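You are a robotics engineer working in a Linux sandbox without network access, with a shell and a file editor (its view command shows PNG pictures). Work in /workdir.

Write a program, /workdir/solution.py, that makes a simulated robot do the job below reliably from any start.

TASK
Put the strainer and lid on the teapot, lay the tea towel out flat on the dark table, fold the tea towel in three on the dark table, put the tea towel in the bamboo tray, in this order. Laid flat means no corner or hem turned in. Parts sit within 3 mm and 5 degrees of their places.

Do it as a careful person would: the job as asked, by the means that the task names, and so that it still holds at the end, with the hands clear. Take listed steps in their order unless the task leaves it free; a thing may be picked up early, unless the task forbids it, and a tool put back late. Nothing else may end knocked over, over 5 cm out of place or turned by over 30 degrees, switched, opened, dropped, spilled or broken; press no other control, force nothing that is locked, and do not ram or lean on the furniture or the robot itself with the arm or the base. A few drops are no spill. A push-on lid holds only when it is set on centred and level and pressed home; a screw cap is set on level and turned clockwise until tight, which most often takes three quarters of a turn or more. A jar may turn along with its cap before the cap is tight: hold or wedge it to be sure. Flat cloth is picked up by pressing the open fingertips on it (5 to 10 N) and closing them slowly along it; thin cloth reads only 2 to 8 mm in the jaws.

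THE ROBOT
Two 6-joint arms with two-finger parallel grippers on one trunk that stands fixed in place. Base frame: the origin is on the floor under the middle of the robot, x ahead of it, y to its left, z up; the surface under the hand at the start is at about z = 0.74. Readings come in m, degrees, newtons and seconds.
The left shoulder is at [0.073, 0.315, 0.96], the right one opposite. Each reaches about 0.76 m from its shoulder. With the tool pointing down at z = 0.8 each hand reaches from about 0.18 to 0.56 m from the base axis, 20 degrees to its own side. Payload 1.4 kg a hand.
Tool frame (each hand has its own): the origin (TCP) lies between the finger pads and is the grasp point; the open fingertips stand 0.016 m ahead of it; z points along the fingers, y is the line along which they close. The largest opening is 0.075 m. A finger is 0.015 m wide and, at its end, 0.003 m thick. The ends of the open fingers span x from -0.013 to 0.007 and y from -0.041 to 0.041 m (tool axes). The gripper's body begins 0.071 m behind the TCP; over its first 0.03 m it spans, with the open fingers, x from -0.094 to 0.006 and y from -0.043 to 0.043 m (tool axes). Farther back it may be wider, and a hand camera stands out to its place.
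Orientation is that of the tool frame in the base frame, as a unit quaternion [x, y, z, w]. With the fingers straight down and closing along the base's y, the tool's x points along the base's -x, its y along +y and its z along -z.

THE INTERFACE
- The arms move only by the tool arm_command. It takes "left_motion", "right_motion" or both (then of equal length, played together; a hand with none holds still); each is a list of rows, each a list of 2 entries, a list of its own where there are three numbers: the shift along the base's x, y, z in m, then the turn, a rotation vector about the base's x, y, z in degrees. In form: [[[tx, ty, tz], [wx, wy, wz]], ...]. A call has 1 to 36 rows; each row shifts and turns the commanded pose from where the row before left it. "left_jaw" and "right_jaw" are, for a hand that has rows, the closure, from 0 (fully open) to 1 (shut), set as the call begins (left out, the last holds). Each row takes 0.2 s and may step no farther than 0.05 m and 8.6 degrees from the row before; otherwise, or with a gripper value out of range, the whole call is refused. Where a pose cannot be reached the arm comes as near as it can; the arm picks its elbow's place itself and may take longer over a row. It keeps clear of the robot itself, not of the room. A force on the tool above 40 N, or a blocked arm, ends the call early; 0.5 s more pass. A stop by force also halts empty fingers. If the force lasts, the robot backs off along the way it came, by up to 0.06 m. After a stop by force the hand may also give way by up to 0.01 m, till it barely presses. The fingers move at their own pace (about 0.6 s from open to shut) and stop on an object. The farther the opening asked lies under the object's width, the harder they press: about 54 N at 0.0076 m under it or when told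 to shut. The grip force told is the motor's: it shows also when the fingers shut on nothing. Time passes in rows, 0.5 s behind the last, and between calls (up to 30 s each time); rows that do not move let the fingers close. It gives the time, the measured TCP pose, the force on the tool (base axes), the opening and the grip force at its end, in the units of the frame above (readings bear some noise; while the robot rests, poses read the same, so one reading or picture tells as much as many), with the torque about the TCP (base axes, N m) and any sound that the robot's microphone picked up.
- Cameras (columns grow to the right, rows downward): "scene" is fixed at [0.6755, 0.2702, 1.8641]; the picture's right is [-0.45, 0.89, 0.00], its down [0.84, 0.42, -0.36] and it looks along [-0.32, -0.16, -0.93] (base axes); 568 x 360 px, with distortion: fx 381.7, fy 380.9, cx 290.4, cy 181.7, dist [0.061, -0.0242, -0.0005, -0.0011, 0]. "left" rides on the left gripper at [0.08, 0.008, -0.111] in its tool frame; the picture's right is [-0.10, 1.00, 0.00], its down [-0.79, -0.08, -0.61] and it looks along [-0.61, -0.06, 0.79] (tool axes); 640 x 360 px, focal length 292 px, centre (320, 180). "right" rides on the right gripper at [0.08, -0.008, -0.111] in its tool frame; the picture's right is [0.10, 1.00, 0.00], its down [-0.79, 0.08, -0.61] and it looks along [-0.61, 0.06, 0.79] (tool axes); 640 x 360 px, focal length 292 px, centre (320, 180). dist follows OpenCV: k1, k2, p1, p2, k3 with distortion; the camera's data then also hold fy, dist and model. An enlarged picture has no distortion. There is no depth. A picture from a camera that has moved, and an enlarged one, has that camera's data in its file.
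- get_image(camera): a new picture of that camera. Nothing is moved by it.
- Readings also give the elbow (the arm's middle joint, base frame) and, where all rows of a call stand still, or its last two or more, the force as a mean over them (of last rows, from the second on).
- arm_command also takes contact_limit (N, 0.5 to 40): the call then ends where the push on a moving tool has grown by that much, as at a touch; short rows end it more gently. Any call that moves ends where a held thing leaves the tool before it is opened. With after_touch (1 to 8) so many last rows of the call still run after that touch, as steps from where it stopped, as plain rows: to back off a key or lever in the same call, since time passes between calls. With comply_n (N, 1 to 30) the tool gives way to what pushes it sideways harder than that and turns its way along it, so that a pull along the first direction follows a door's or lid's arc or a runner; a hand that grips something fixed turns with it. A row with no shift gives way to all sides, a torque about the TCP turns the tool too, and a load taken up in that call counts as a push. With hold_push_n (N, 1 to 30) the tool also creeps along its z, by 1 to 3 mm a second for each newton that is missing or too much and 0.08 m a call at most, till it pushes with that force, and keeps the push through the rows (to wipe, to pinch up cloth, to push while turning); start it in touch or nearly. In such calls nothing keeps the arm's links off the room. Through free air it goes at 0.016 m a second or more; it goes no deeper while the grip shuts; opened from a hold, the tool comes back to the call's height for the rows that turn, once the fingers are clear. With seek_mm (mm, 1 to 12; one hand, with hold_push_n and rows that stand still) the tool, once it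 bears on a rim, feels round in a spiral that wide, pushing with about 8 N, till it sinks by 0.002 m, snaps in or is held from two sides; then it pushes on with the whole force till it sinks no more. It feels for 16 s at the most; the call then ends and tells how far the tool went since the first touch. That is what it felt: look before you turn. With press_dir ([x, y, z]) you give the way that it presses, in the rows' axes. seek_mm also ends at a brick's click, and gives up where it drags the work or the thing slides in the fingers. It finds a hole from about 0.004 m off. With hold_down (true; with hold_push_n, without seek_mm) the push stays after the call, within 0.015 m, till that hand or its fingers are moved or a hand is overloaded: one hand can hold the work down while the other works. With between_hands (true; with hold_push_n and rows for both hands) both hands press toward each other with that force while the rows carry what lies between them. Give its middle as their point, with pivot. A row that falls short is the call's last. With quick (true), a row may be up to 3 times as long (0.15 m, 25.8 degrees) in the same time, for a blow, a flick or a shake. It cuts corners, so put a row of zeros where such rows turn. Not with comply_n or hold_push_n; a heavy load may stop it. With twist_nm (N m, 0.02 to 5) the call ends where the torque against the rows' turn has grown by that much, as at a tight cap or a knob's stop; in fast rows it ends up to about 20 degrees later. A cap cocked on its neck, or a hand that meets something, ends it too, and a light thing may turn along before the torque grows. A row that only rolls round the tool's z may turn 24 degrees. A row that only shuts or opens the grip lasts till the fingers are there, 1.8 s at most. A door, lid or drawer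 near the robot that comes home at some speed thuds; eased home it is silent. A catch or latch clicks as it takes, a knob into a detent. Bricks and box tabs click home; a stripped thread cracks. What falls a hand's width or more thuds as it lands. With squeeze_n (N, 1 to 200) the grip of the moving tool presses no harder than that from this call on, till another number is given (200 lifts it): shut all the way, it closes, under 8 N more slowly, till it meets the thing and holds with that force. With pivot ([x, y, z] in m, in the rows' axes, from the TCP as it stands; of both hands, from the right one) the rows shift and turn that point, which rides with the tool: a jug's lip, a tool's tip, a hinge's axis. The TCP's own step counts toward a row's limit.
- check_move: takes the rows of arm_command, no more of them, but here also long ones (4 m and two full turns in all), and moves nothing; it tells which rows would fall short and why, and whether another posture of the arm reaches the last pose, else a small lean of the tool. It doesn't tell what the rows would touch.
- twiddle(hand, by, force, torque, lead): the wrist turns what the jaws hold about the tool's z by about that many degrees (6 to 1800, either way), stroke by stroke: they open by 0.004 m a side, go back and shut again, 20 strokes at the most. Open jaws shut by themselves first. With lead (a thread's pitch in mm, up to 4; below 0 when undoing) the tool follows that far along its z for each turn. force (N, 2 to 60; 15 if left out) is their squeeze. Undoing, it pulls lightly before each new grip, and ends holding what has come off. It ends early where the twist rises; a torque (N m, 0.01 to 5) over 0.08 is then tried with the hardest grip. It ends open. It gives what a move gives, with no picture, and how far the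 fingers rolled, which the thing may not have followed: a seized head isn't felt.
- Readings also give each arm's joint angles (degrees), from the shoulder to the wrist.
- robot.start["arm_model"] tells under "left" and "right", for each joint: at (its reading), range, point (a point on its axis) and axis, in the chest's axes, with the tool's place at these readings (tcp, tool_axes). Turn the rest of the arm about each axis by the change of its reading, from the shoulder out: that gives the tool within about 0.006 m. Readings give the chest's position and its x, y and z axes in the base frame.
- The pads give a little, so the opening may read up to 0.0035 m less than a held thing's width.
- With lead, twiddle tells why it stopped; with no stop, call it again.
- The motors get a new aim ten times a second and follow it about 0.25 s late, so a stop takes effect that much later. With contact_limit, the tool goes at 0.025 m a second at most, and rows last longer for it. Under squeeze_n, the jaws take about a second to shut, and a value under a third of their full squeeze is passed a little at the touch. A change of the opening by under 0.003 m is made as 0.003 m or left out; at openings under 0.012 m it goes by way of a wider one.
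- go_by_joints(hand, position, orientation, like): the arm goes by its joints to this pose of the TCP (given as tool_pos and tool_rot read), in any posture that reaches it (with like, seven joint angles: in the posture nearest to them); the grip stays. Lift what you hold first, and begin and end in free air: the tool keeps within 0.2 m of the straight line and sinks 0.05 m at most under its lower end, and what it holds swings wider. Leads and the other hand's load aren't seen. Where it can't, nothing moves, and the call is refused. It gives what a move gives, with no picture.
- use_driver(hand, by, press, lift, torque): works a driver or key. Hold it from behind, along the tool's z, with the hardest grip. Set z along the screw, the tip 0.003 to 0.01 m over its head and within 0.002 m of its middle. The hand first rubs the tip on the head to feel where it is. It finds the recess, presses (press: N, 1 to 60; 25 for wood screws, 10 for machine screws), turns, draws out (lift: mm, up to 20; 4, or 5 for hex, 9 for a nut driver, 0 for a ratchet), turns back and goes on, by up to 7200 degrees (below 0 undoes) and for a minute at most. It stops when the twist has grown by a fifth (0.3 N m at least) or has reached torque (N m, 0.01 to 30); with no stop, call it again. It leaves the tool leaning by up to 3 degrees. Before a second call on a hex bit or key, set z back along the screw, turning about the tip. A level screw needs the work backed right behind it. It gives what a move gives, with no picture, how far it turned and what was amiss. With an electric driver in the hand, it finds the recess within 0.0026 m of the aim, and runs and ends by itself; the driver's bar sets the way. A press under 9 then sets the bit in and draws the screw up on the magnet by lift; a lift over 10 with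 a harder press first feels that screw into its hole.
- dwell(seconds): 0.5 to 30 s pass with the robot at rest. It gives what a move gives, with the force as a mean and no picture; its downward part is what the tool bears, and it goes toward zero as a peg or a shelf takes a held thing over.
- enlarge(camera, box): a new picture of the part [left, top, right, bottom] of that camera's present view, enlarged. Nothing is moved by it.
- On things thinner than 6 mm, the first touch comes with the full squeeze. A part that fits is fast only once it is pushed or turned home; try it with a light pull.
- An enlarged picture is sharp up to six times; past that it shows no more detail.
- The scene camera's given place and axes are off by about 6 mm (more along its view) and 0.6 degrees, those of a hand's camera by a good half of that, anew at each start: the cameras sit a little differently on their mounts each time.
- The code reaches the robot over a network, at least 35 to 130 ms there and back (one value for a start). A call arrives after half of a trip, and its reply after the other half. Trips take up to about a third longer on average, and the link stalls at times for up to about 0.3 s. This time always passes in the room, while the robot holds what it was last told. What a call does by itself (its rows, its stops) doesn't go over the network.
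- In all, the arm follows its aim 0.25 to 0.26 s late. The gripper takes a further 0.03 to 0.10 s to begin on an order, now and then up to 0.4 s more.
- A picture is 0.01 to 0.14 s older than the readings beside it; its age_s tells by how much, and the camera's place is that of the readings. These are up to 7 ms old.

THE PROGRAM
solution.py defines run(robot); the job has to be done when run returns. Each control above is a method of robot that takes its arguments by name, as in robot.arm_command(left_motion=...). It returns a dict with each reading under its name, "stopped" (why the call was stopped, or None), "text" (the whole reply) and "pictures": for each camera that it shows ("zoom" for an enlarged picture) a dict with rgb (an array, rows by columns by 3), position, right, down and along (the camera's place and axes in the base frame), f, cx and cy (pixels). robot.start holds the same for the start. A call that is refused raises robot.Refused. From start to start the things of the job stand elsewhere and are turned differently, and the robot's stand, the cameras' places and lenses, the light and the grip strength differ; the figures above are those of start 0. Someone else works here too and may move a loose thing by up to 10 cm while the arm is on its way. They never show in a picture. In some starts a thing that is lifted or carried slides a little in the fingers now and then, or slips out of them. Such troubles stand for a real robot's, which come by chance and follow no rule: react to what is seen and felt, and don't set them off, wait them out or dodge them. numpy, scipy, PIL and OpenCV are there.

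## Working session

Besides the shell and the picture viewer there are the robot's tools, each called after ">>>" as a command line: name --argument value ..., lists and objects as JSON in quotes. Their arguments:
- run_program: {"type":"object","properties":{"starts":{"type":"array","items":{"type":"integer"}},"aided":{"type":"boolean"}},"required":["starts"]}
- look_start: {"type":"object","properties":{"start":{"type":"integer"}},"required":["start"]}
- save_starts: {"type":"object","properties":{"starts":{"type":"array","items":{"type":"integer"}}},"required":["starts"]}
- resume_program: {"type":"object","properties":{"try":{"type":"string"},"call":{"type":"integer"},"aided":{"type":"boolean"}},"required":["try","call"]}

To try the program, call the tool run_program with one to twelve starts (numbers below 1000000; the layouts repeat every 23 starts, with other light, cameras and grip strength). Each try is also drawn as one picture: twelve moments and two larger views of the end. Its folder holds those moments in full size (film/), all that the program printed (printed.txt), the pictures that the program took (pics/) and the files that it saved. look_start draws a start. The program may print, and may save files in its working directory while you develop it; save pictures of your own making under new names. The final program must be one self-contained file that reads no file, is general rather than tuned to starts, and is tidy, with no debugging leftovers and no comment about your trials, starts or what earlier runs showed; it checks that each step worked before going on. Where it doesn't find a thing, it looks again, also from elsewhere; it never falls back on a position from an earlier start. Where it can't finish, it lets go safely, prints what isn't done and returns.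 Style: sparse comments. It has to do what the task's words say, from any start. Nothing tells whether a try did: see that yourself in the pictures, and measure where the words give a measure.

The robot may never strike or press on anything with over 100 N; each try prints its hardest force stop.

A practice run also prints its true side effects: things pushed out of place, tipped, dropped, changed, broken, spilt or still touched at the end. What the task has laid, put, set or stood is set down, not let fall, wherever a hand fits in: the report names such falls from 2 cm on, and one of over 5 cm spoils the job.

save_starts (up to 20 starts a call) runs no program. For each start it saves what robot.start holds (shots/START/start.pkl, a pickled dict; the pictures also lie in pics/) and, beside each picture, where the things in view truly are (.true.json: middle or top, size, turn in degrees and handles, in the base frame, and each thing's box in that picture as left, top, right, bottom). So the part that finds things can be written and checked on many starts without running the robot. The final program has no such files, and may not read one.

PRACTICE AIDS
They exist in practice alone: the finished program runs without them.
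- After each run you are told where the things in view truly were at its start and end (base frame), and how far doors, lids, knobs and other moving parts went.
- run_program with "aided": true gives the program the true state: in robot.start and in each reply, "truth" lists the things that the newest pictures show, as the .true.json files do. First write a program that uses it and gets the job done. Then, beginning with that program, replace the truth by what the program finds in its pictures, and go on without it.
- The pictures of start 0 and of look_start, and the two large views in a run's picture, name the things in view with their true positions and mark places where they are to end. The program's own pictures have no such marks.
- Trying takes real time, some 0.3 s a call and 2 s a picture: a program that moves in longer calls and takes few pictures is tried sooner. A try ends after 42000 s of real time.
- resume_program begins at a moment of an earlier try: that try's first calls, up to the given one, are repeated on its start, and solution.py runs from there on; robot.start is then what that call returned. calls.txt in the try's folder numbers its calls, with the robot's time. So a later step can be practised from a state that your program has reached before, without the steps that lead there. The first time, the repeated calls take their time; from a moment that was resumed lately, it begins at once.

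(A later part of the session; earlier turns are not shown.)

View /workdir/tmp/m.png

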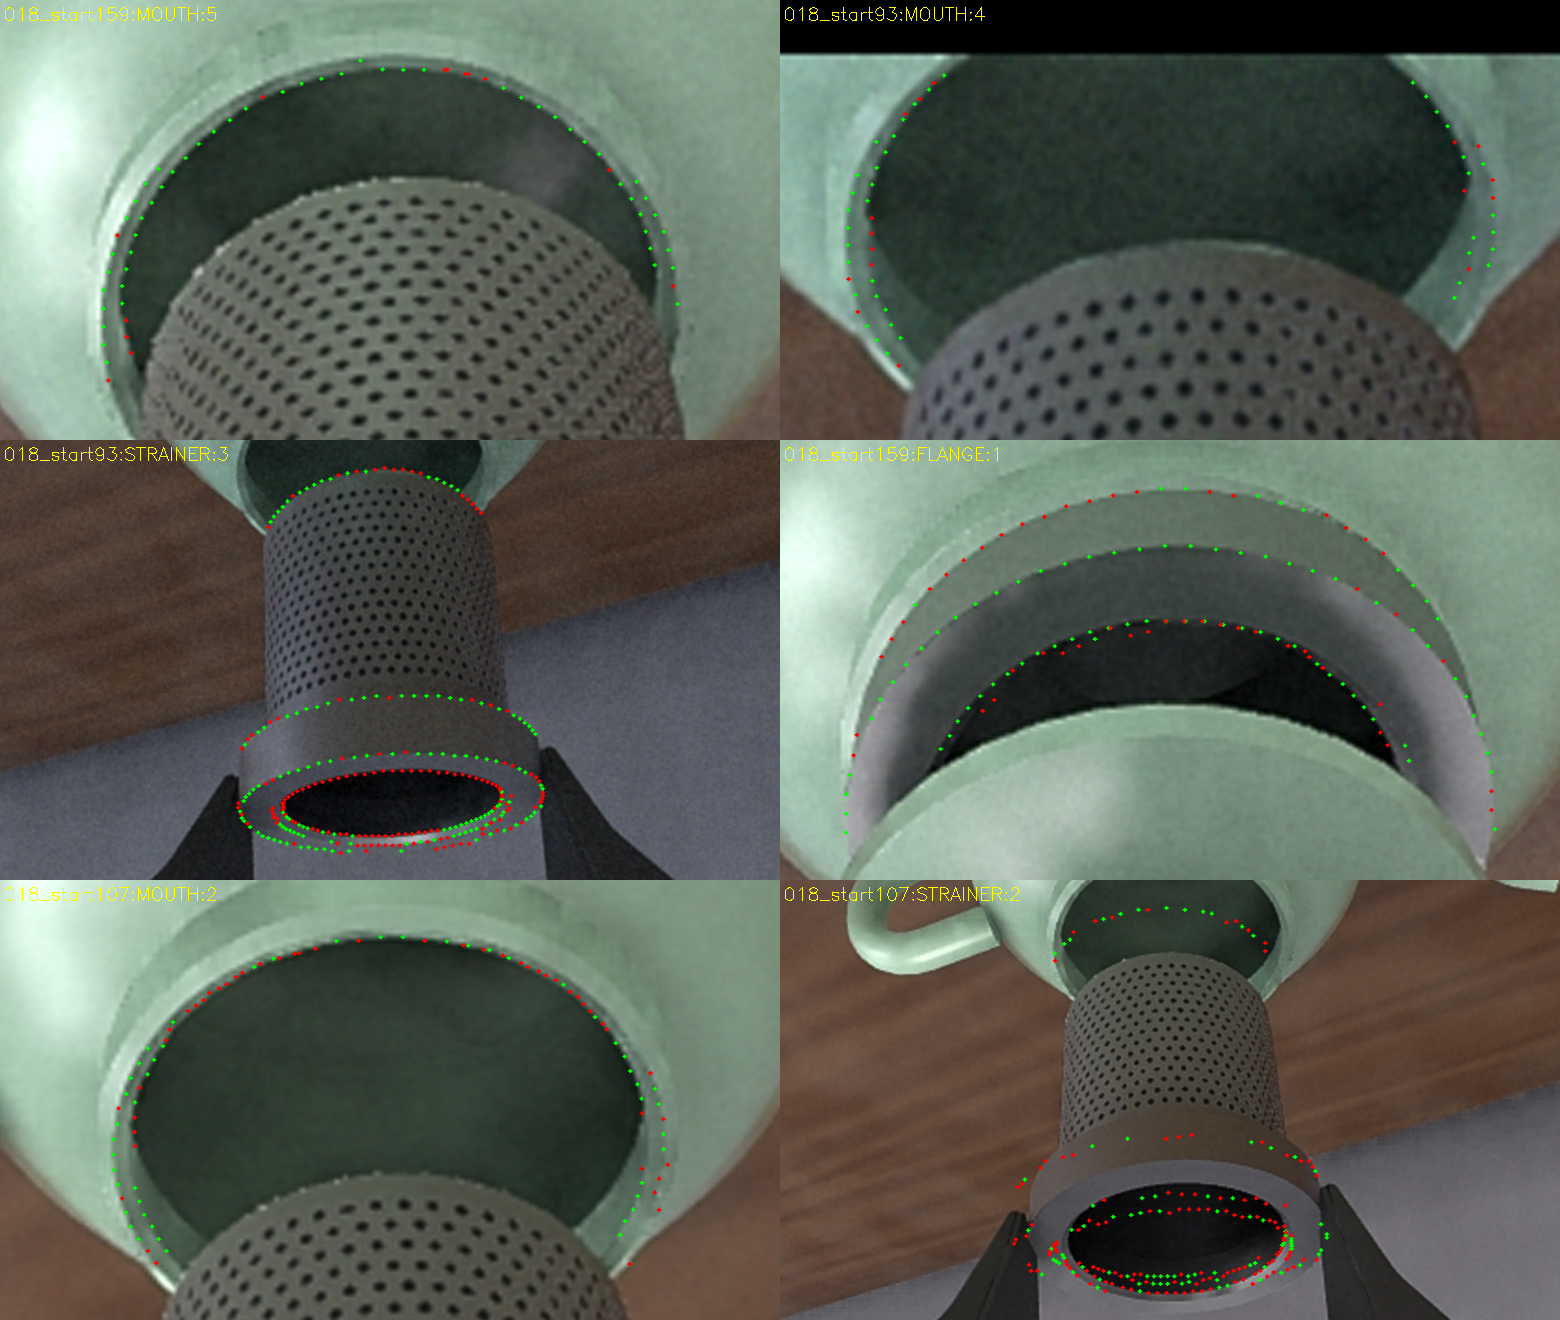

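```bash
cd /workdir && wc -l src/*.py exp/_dev.py && cat src/a_base.py src/b_see.py
```

```text
  197 src/a_base.py
  180 src/b_see.py
  187 src/c_rig.py
  197 src/d_room.py
   91 src/e_round.py
  115 src/e_shape.py
  183 src/f_teapot.py
  260 src/f_towel.py
  149 exp/_dev.py
 1559 total
"""Closes the teapot, then spreads, folds and stows the tea towel."""
import collections
import copy
import itertools

import cv2
import numpy as np
from scipy import linalg, ndimage, optimize
from scipy.spatial.transform import Rotation, Slerp

HANDS = ("left", "right")
OTHER = {"left": "right", "right": "left"}
SIDE = {"left": 1, "right": -1}
UP = np.array([0.0, 0.0, 1.0])
TIP = 0.016
TABLE = 0.74


class Failure(Exception):
    """A step can't be finished."""


class Mishap(Exception):
    """A move went wrong; the step can be tried again."""


def unit(v):
    v = np.asarray(v, float)
    return v / (np.linalg.norm(v, axis=-1, keepdims=True) + 1e-12)


def norm(v):
    return np.linalg.norm(v, axis=-1)


def dot(a, b):
    return (a * b).sum(-1)


def left_of(v):
    return np.stack([-v[..., 1], v[..., 0]], -1)


def at(xy, z):
    return np.array([xy[0], xy[1], z], float)


def heading(deg):
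    return np.stack([np.cos(np.radians(deg)), np.sin(np.radians(deg))], -1)


def bearing(v):
    return float(np.degrees(np.arctan2(v[1], v[0])))


def over(value, limit, scale):
    """A cost that is zero up to the limit and one a scale beyond it."""
    return (np.maximum(0, (value - limit) / scale)) ** 2


def wrap(deg):
    return (deg + 180.0) % 360.0 - 180.0


def turn(rotvec_deg):
    return Rotation.from_rotvec(rotvec_deg, degrees=True).as_matrix()


def turn_of(matrix):
    return Rotation.from_matrix(matrix).as_rotvec(degrees=True)


def tool(yaw=0.0, lean=0.0, roll=0.0):
    """Fingers down, leaning toward the heading yaw, closing across it."""
    return turn([0, 0, yaw]) @ turn([0, 180 - lean, 0]) @ turn([roll, 0, 0])


class View:
    """A picture and the pinhole camera that took it."""

    def __init__(self, pic):
        self.rgb = np.ascontiguousarray(pic["rgb"], np.uint8)
        self.pos = np.array(pic["position"], float)
        u, _, vt = np.linalg.svd(np.column_stack([pic["right"], pic["down"], pic["along"]]))
        self.rot = u @ vt
        self.f = np.array([pic["f"], pic.get("fy", pic["f"])], float)
        self.c = np.array([pic["cx"], pic["cy"]], float) - 0.5
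        if "dist" in pic:
            k = np.array([[self.f[0], 0, self.c[0]], [0, self.f[1], self.c[1]], [0, 0, 1]])
            self.rgb = cv2.undistort(self.rgb, k, np.array(pic["dist"], float))

    def pixel(self, p):
        q = (np.asarray(p, float) - self.pos) @ self.rot
        return q[..., :2] / np.maximum(q[..., 2:], 1e-3) * self.f + self.c

    def ray(self, px):
        q = (np.asarray(px, float) - self.c) / self.f
        return np.concatenate([q, np.ones_like(q[..., :1])], -1) @ self.rot.T

    def point(self, px, z):
        d = self.ray(px)
        return self.pos + d * ((z - self.pos[2]) / np.minimum(d[..., 2], -1e-3))[..., None]

    def sample(self, image, points):
        px = self.pixel(points).astype(np.float32)
        return cv2.remap(image, px[..., 0], px[..., 1], cv2.INTER_LINEAR)

    def moved(self, error, pivot):
        """The same picture from a camera turned (degrees) about pivot and shifted (mm)."""
        view = copy.copy(self)
        r = turn(error[:3])
        view.rot, view.pos = r @ self.rot, pivot + r @ (self.pos - pivot) + error[3:] / 1000
        return view


class Grid:
    """A level raster on the table; rows run along x, columns along y."""

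    def __init__(self, low, high, cell):
        self.low, self.cell = np.array(low, float), cell
        self.shape = tuple(np.round((np.array(high) - self.low) / cell).astype(int))

    def points(self, z=TABLE):
        xy = self.place(np.indices(self.shape).transpose(1, 2, 0))
        return np.dstack([xy, np.full(self.shape, z)])

    def place(self, index):
        return self.low + np.asarray(index) * self.cell

    def index(self, p):
        return (np.asarray(p)[..., :2] - self.low) / self.cell

    def read(self, image, p):
        u = self.index(p)
        return ndimage.map_coordinates(image, [u[..., 0].ravel(), u[..., 1].ravel()], order=1).reshape(u.shape[:-1])


class Arm:
    """Closed-form kinematics, with the dimensions taken from the robot's arm model."""

    STIFFNESS = np.array([80, 80, 80, 20, 20, 20])

    def __init__(self, model, chest):
        p = np.array(model["point"]) + chest
        axis = np.array(model["axis"])
        axes = np.array(model["tool_axes"]).T
        self.base = p[0, :2]
        self.side = np.sign(axis[0, 2])
        self.shoulder = np.array([norm(p[1, :2] - p[0, :2]), p[1, 2]])
        self.upper, self.fore = norm(p[3] - p[1]), norm(p[4] - p[3])
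        centre = p[5] + axis[5] * ((p[6] - p[5]) @ axis[5])
        self.link = norm(centre - p[4])
        self.wrist = axes.T @ (centre - np.array(model["tcp"]) - chest)
        bend = np.degrees(np.arccos(unit(p[3] - p[1]) @ unit(p[4] - p[3])))
        self.kink = model["at"][3] - bend
        self.range = np.array(model["range"])[[0, 1, 3, 4, 5, 6]]
        self.range[2, 0] = -180

    def solve(self, pos, rot):
        """For one pose or many: joint angles, the joints' axes and places, and the reach to spare."""
        x, y, z = np.moveaxis(rot, -1, 0)
        w = pos + rot @ self.wrist
        out = unit((w - at(self.base, 0)) * [1, 1, 0])
        across = np.cross(UP, out)
        pitch = np.arctan2(dot(z, out), z[..., 2]) % (2 * np.pi)

        def pitched(angle):
            return np.sin(angle)[..., None] * out + np.cos(angle)[..., None] * UP

        shoulder = at(self.base, self.shoulder[1]) + out * self.shoulder[0]
        d = w - self.link * pitched(pitch) - shoulder
        c = np.clip((dot(d, d) - self.upper ** 2 - self.fore ** 2) / (2 * self.upper * self.fore), -1, 1)
        bend = np.arccos(c)
        lift = np.arctan2(dot(d, out), d[..., 2]) - np.arctan2(self.fore * np.sin(bend), self.upper + self.fore * c)
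        hinge = pitched(pitch - np.pi / 2)
        q = np.degrees(np.stack([self.side * np.arctan2(out[..., 1], out[..., 0]), lift, bend, pitch - lift - bend,
                                 np.arccos(np.clip(-dot(z, across), -1, 1)),
                                 np.arctan2(dot(y, hinge), -dot(x, hinge))], -1))
        q[..., 2:4] += [self.kink, -self.kink]
        axes = np.stack([0 * z + UP, across, across, across, hinge, z], -2)
        foot = 0 * w + at(self.base, 0)
        places = np.stack([foot, shoulder, shoulder + self.upper * pitched(lift), shoulder + d, w, w], -2)
        return q, axes, places, self.upper + self.fore - norm(d)

    def margin(self, pos, rot):
        """Joint angles, and the room to the nearest joint limit, full stretch or the trunk; 2 mm count as a degree."""
        q, axes, places, slack = self.solve(pos, rot)
        heel = places[..., 4, :] - 0.08 * axes[..., 4, :] + 0.03 * rot[..., 2]
        front = np.min([pos[..., 0] + 0.05, places[..., 4, 0], heel[..., 0] + 0.08], 0)
        slack = np.minimum(slack, 0.018 + front - np.interp(pos[..., 2], [0.8, 0.88], [0.27, 0.2]))
        return q, np.minimum(np.minimum(q - self.range[:, 0], self.range[:, 1] - q).min(-1), slack * 500)

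    def give(self, pos, rot, force):
        """How far the soft joints let the fingertips yield to a force on them."""
        _, axes, places, _ = self.solve(pos, rot)
        lever = np.cross(axes, pos + TIP * rot[:, 2] - places)
        return lever.T @ (lever @ force / self.STIFFNESS)


def blur(image, sigma):
    return cv2.GaussianBlur(np.asarray(image, np.float32), (0, 0), sigma)


def disc(radius):
    return cv2.getStructuringElement(cv2.MORPH_ELLIPSE, (2 * radius + 1,) * 2)


def morph(mask, operation, radius):
    return cv2.morphologyEx(mask.astype(np.uint8), operation, disc(radius)) > 0


def blobs(mask, least=1):
    """The connected parts of a mask, largest first."""
    _, labels, stats, _ = cv2.connectedComponentsWithStats(mask.astype(np.uint8))
    order = 1 + np.argsort(-stats[1:, cv2.CC_STAT_AREA])
    return [labels == k for k in order[:12] if stats[k, cv2.CC_STAT_AREA] >= least]


class Colours:
    """Masks of a picture by log colour ratios, which shading leaves alone."""

    def __init__(self, rgb, sigma=1.0):
        r, self.light, b = np.log(blur(rgb, sigma) + 1).transpose(2, 0, 1)
        self.warm, self.leafy = r - b, self.light - (r + b) / 2
        lit = self.light > 3.2
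        self.blue = lit & (self.warm < -0.27) & (self.leafy > -0.07) & (self.light > 3.7)
        self.green = lit & (self.leafy > 0.075) & (abs(self.warm) < 0.2)
        self.bamboo = lit & (self.warm > 0.5) & (self.leafy > 0.06)
        self.wood = lit & (self.warm > 0.13) & (self.leafy < 0.03)


def grain(view, grid):
    """The table's grain from above, at even contrast, and its mask."""
    colours = Colours(view.rgb, 1.5)
    points = grid.points()
    steep = norm(points - view.pos) < 2.1 * (view.pos[2] - TABLE)
    wood = morph(morph(colours.wood, cv2.MORPH_OPEN, 3), cv2.MORPH_ERODE, 3)
    mask = ((view.sample(wood.astype(np.float32), points) > 0.99) & steep).astype(np.float32)
    image = blur(view.rgb, max(0.3, 0.4 * grid.cell * view.f[0] / (view.pos[2] - TABLE)))
    level = view.sample(np.log(np.maximum(image[..., 0] - 0.6 * image[..., 2], 0) + 8), points)

    def mean(values, across, along):
        sigma = np.array([across, along]) / grid.cell
        return ndimage.gaussian_filter(values * mask, sigma) / (ndimage.gaussian_filter(mask, sigma) + 1e-4)

    band = mean(level, 0.0015, 0.003) - mean(level, 0.007, 0.007)
    return band / np.sqrt(mean(band ** 2, 0.012, 0.012) + 1e-5) * mask, mask


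def white_or_blue(c):
    """Blue checks, and whatever has the colour of the white ones between them."""
    blue = morph(c.blue, cv2.MORPH_OPEN, 1)
    near = morph(blue, cv2.MORPH_DILATE, 4) & ~blue
    if blue.sum() < 30:
        return blue
    white = near & (c.light > np.percentile(c.light[near], 80))
    warm, light = np.median(c.warm[white]), np.median(c.light[white])
    pale = (c.warm < warm + 0.13) & (c.light > light - 0.55)
    shaded = (c.warm < warm + 0.04) & (c.light > light - 1.0)
    return blue | (pale | shaded) & ~c.green


class Ground:
    """The table as the scene camera shows it, for placing the hand cameras."""

    def __init__(self):
        self.grid = Grid([0.0, -1.0], [1.1, 1.0], 0.002)
        self.grain = np.zeros(self.grid.shape, np.float32)

    def add(self, view):
        band, _ = grain(view, self.grid)
        frame = np.pad(np.ones(np.array(view.rgb.shape[:2]) - 12, np.float32), 6)
        inside = view.sample(frame, self.grid.points()) > 0.99
        self.grain[inside] = band[inside]

    def locate(self, view, pivot, mean, spread):
        """The error of a hand camera's pose, given a prior for it; None if the match is poor."""
        guess = view.moved(mean, pivot)
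        corner = np.round(self.grid.index(guess.point([320, 90], TABLE))).astype(int) - 100
        reach = int(np.clip(np.sqrt(spread[3:5, 3:5].trace()), 5, 30) * 1.2)
        corner = np.clip(corner, reach, np.array(self.grid.shape) - 200 - reach)
        grid = Grid(self.grid.place(corner), self.grid.place(corner + 200), self.grid.cell)
        band, mask = grain(guess, grid)
        if mask.sum() < 1500:
            return None
        around = self.grain[corner[0] - reach:corner[0] + 200 + reach, corner[1] - reach:corner[1] + 200 + reach]
        quad = np.array([[40, 40], [40, 160], [160, 160], [160, 40]], np.float32)
        quad_px = guess.pixel(np.c_[grid.place(quad), np.full(4, TABLE)])
        count = int(np.clip(np.sqrt(np.linalg.det(spread[:3, :3])) * 20, 25, 600))
        weight = np.linalg.inv(np.linalg.cholesky(spread))
        starts = []
        for error in np.random.default_rng(0).multivariate_normal(mean, spread, count):
            error[3:5] = mean[3:5]
            target = grid.index(view.moved(error, pivot).point(quad_px, TABLE)).astype(np.float32)
            warped = cv2.warpPerspective(band, cv2.getPerspectiveTransform(quad[:, ::-1].copy(), target[:, ::-1].copy()), (200, 200))
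            _, best, _, (j, i) = cv2.minMaxLoc(cv2.matchTemplate(around, warped, cv2.TM_CCORR))
            error[3:5] += (np.array([i, j]) - reach) * grid.cell * 1000
            starts.append((best / np.sqrt((warped ** 2).sum() + 1), error))
        cells = np.argwhere(mask > 0)
        cells = cells[::max(1, len(cells) // 5000)]
        px, seen = guess.pixel(np.c_[grid.place(cells), np.full(len(cells), TABLE)]), band[tuple(cells.T)]
        scale = np.sqrt(mask.sum() / len(cells) / 25)

        def expected(error):
            return self.grid.read(self.grain, view.moved(error, pivot).point(px, TABLE))

        def residual(error):
            return np.r_[(expected(error) - 0.7 * seen) * scale / 0.7, weight @ (error - mean)]

        def slope(error):
            steps = np.diag([0.05] * 3 + [0.3] * 3)
            return np.stack([(residual(error + e) - residual(error - e)) / (2 * e.sum()) for e in steps], 1)

        fits = [optimize.least_squares(residual, error, slope, x_scale=[0.3] * 3 + [1] * 3, max_nfev=20)
                for _, error in sorted(starts, key=lambda s: -s[0])[:6]]
        fit = max(fits, key=lambda f: np.corrcoef(expected(f.x), seen)[0, 1] - 0.002 * (f.fun[-6:] ** 2).sum())
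        match = np.corrcoef(expected(fit.x), seen)[0, 1]
        if not match > 0.45:
            return None
        return fit.x, np.linalg.inv(fit.jac[:-6].T @ fit.jac[:-6] + 1e-3 * np.eye(6)), match


def fingertips(views):
    """Pixels of the two open fingertips, from several pictures of one hand camera."""
    votes = []
    for view in views:
        c = Colours(view.rgb, 0.7)
        inner = np.zeros(c.light.shape, bool)
        inner[205:235, 212:228] = inner[205:235, 412:428] = True
        warm, light = np.median(c.warm[inner]), np.median(c.light[inner])
        votes.append((abs(c.warm - warm) < 0.14) & (c.light < light + 0.55))
    mask = morph(np.mean(votes, 0) > 0.6, cv2.MORPH_OPEN, 1)
    tips = []
    for left in (200, 360):
        parts = [b for b in blobs(mask[100:200, left:left + 80], 200) if b[-1].any()]
        if not parts:
            return None
        rows, columns = np.nonzero(parts[0])
        tips.append([left + columns[rows < rows.min() + 3].mean(), 100 + rows.min() - 0.5])
    return np.array(tips)


class Drift:
    """Learns how far a hand truly is from its reading: joint offsets plus a local rest."""

    LOCAL = np.diag([0.4, 0.4, 0.3, 2.0, 2.5, 2.0]) ** 2
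    NOISE = np.diag([0.25, 0.25, 0.2, 1.0, 2.0, 1.0]) ** 2

    def __init__(self, arm):
        self.arm = arm
        self.poses, self.errors, self.spreads = [], [], []
        self.inverse = None

    def describe(self, pos, rot):
        q, axes, places, _ = self.arm.solve(pos, rot)
        axes = np.r_[1.8 * axes, np.diag([0.5, 0.5, 1.0])]
        places = np.r_[places, [[0.45, 0, TABLE]] * 3]
        twists = np.c_[axes, np.cross(np.radians(axes), pos - places) * 1000]
        return q, np.r_[twists, np.c_[np.zeros((3, 3)), np.diag([13, 13, 6])]].T

    def kernel(self, a, b):
        return a[1] @ b[1].T + self.LOCAL * np.exp(-0.5 * (((a[0] - b[0]) / 25) ** 2).sum())

    def predict(self, pos, rot):
        here = self.describe(pos, rot)
        spread = self.kernel(here, here) + self.NOISE
        if not self.poses:
            return np.zeros(6), spread
        k = np.hstack([self.kernel(here, other) for other in self.poses])
        return k @ self.inverse @ np.concatenate(self.errors), spread - k @ self.inverse @ k.T

    def add(self, pos, rot, error, spread):
        self.poses.append(self.describe(pos, rot))
        self.errors.append(error)
        self.spreads.append(spread + self.NOISE)
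        k = np.block([[self.kernel(a, b) for b in self.poses] for a in self.poses])
        self.inverse = np.linalg.inv(k + linalg.block_diag(*self.spreads))
```

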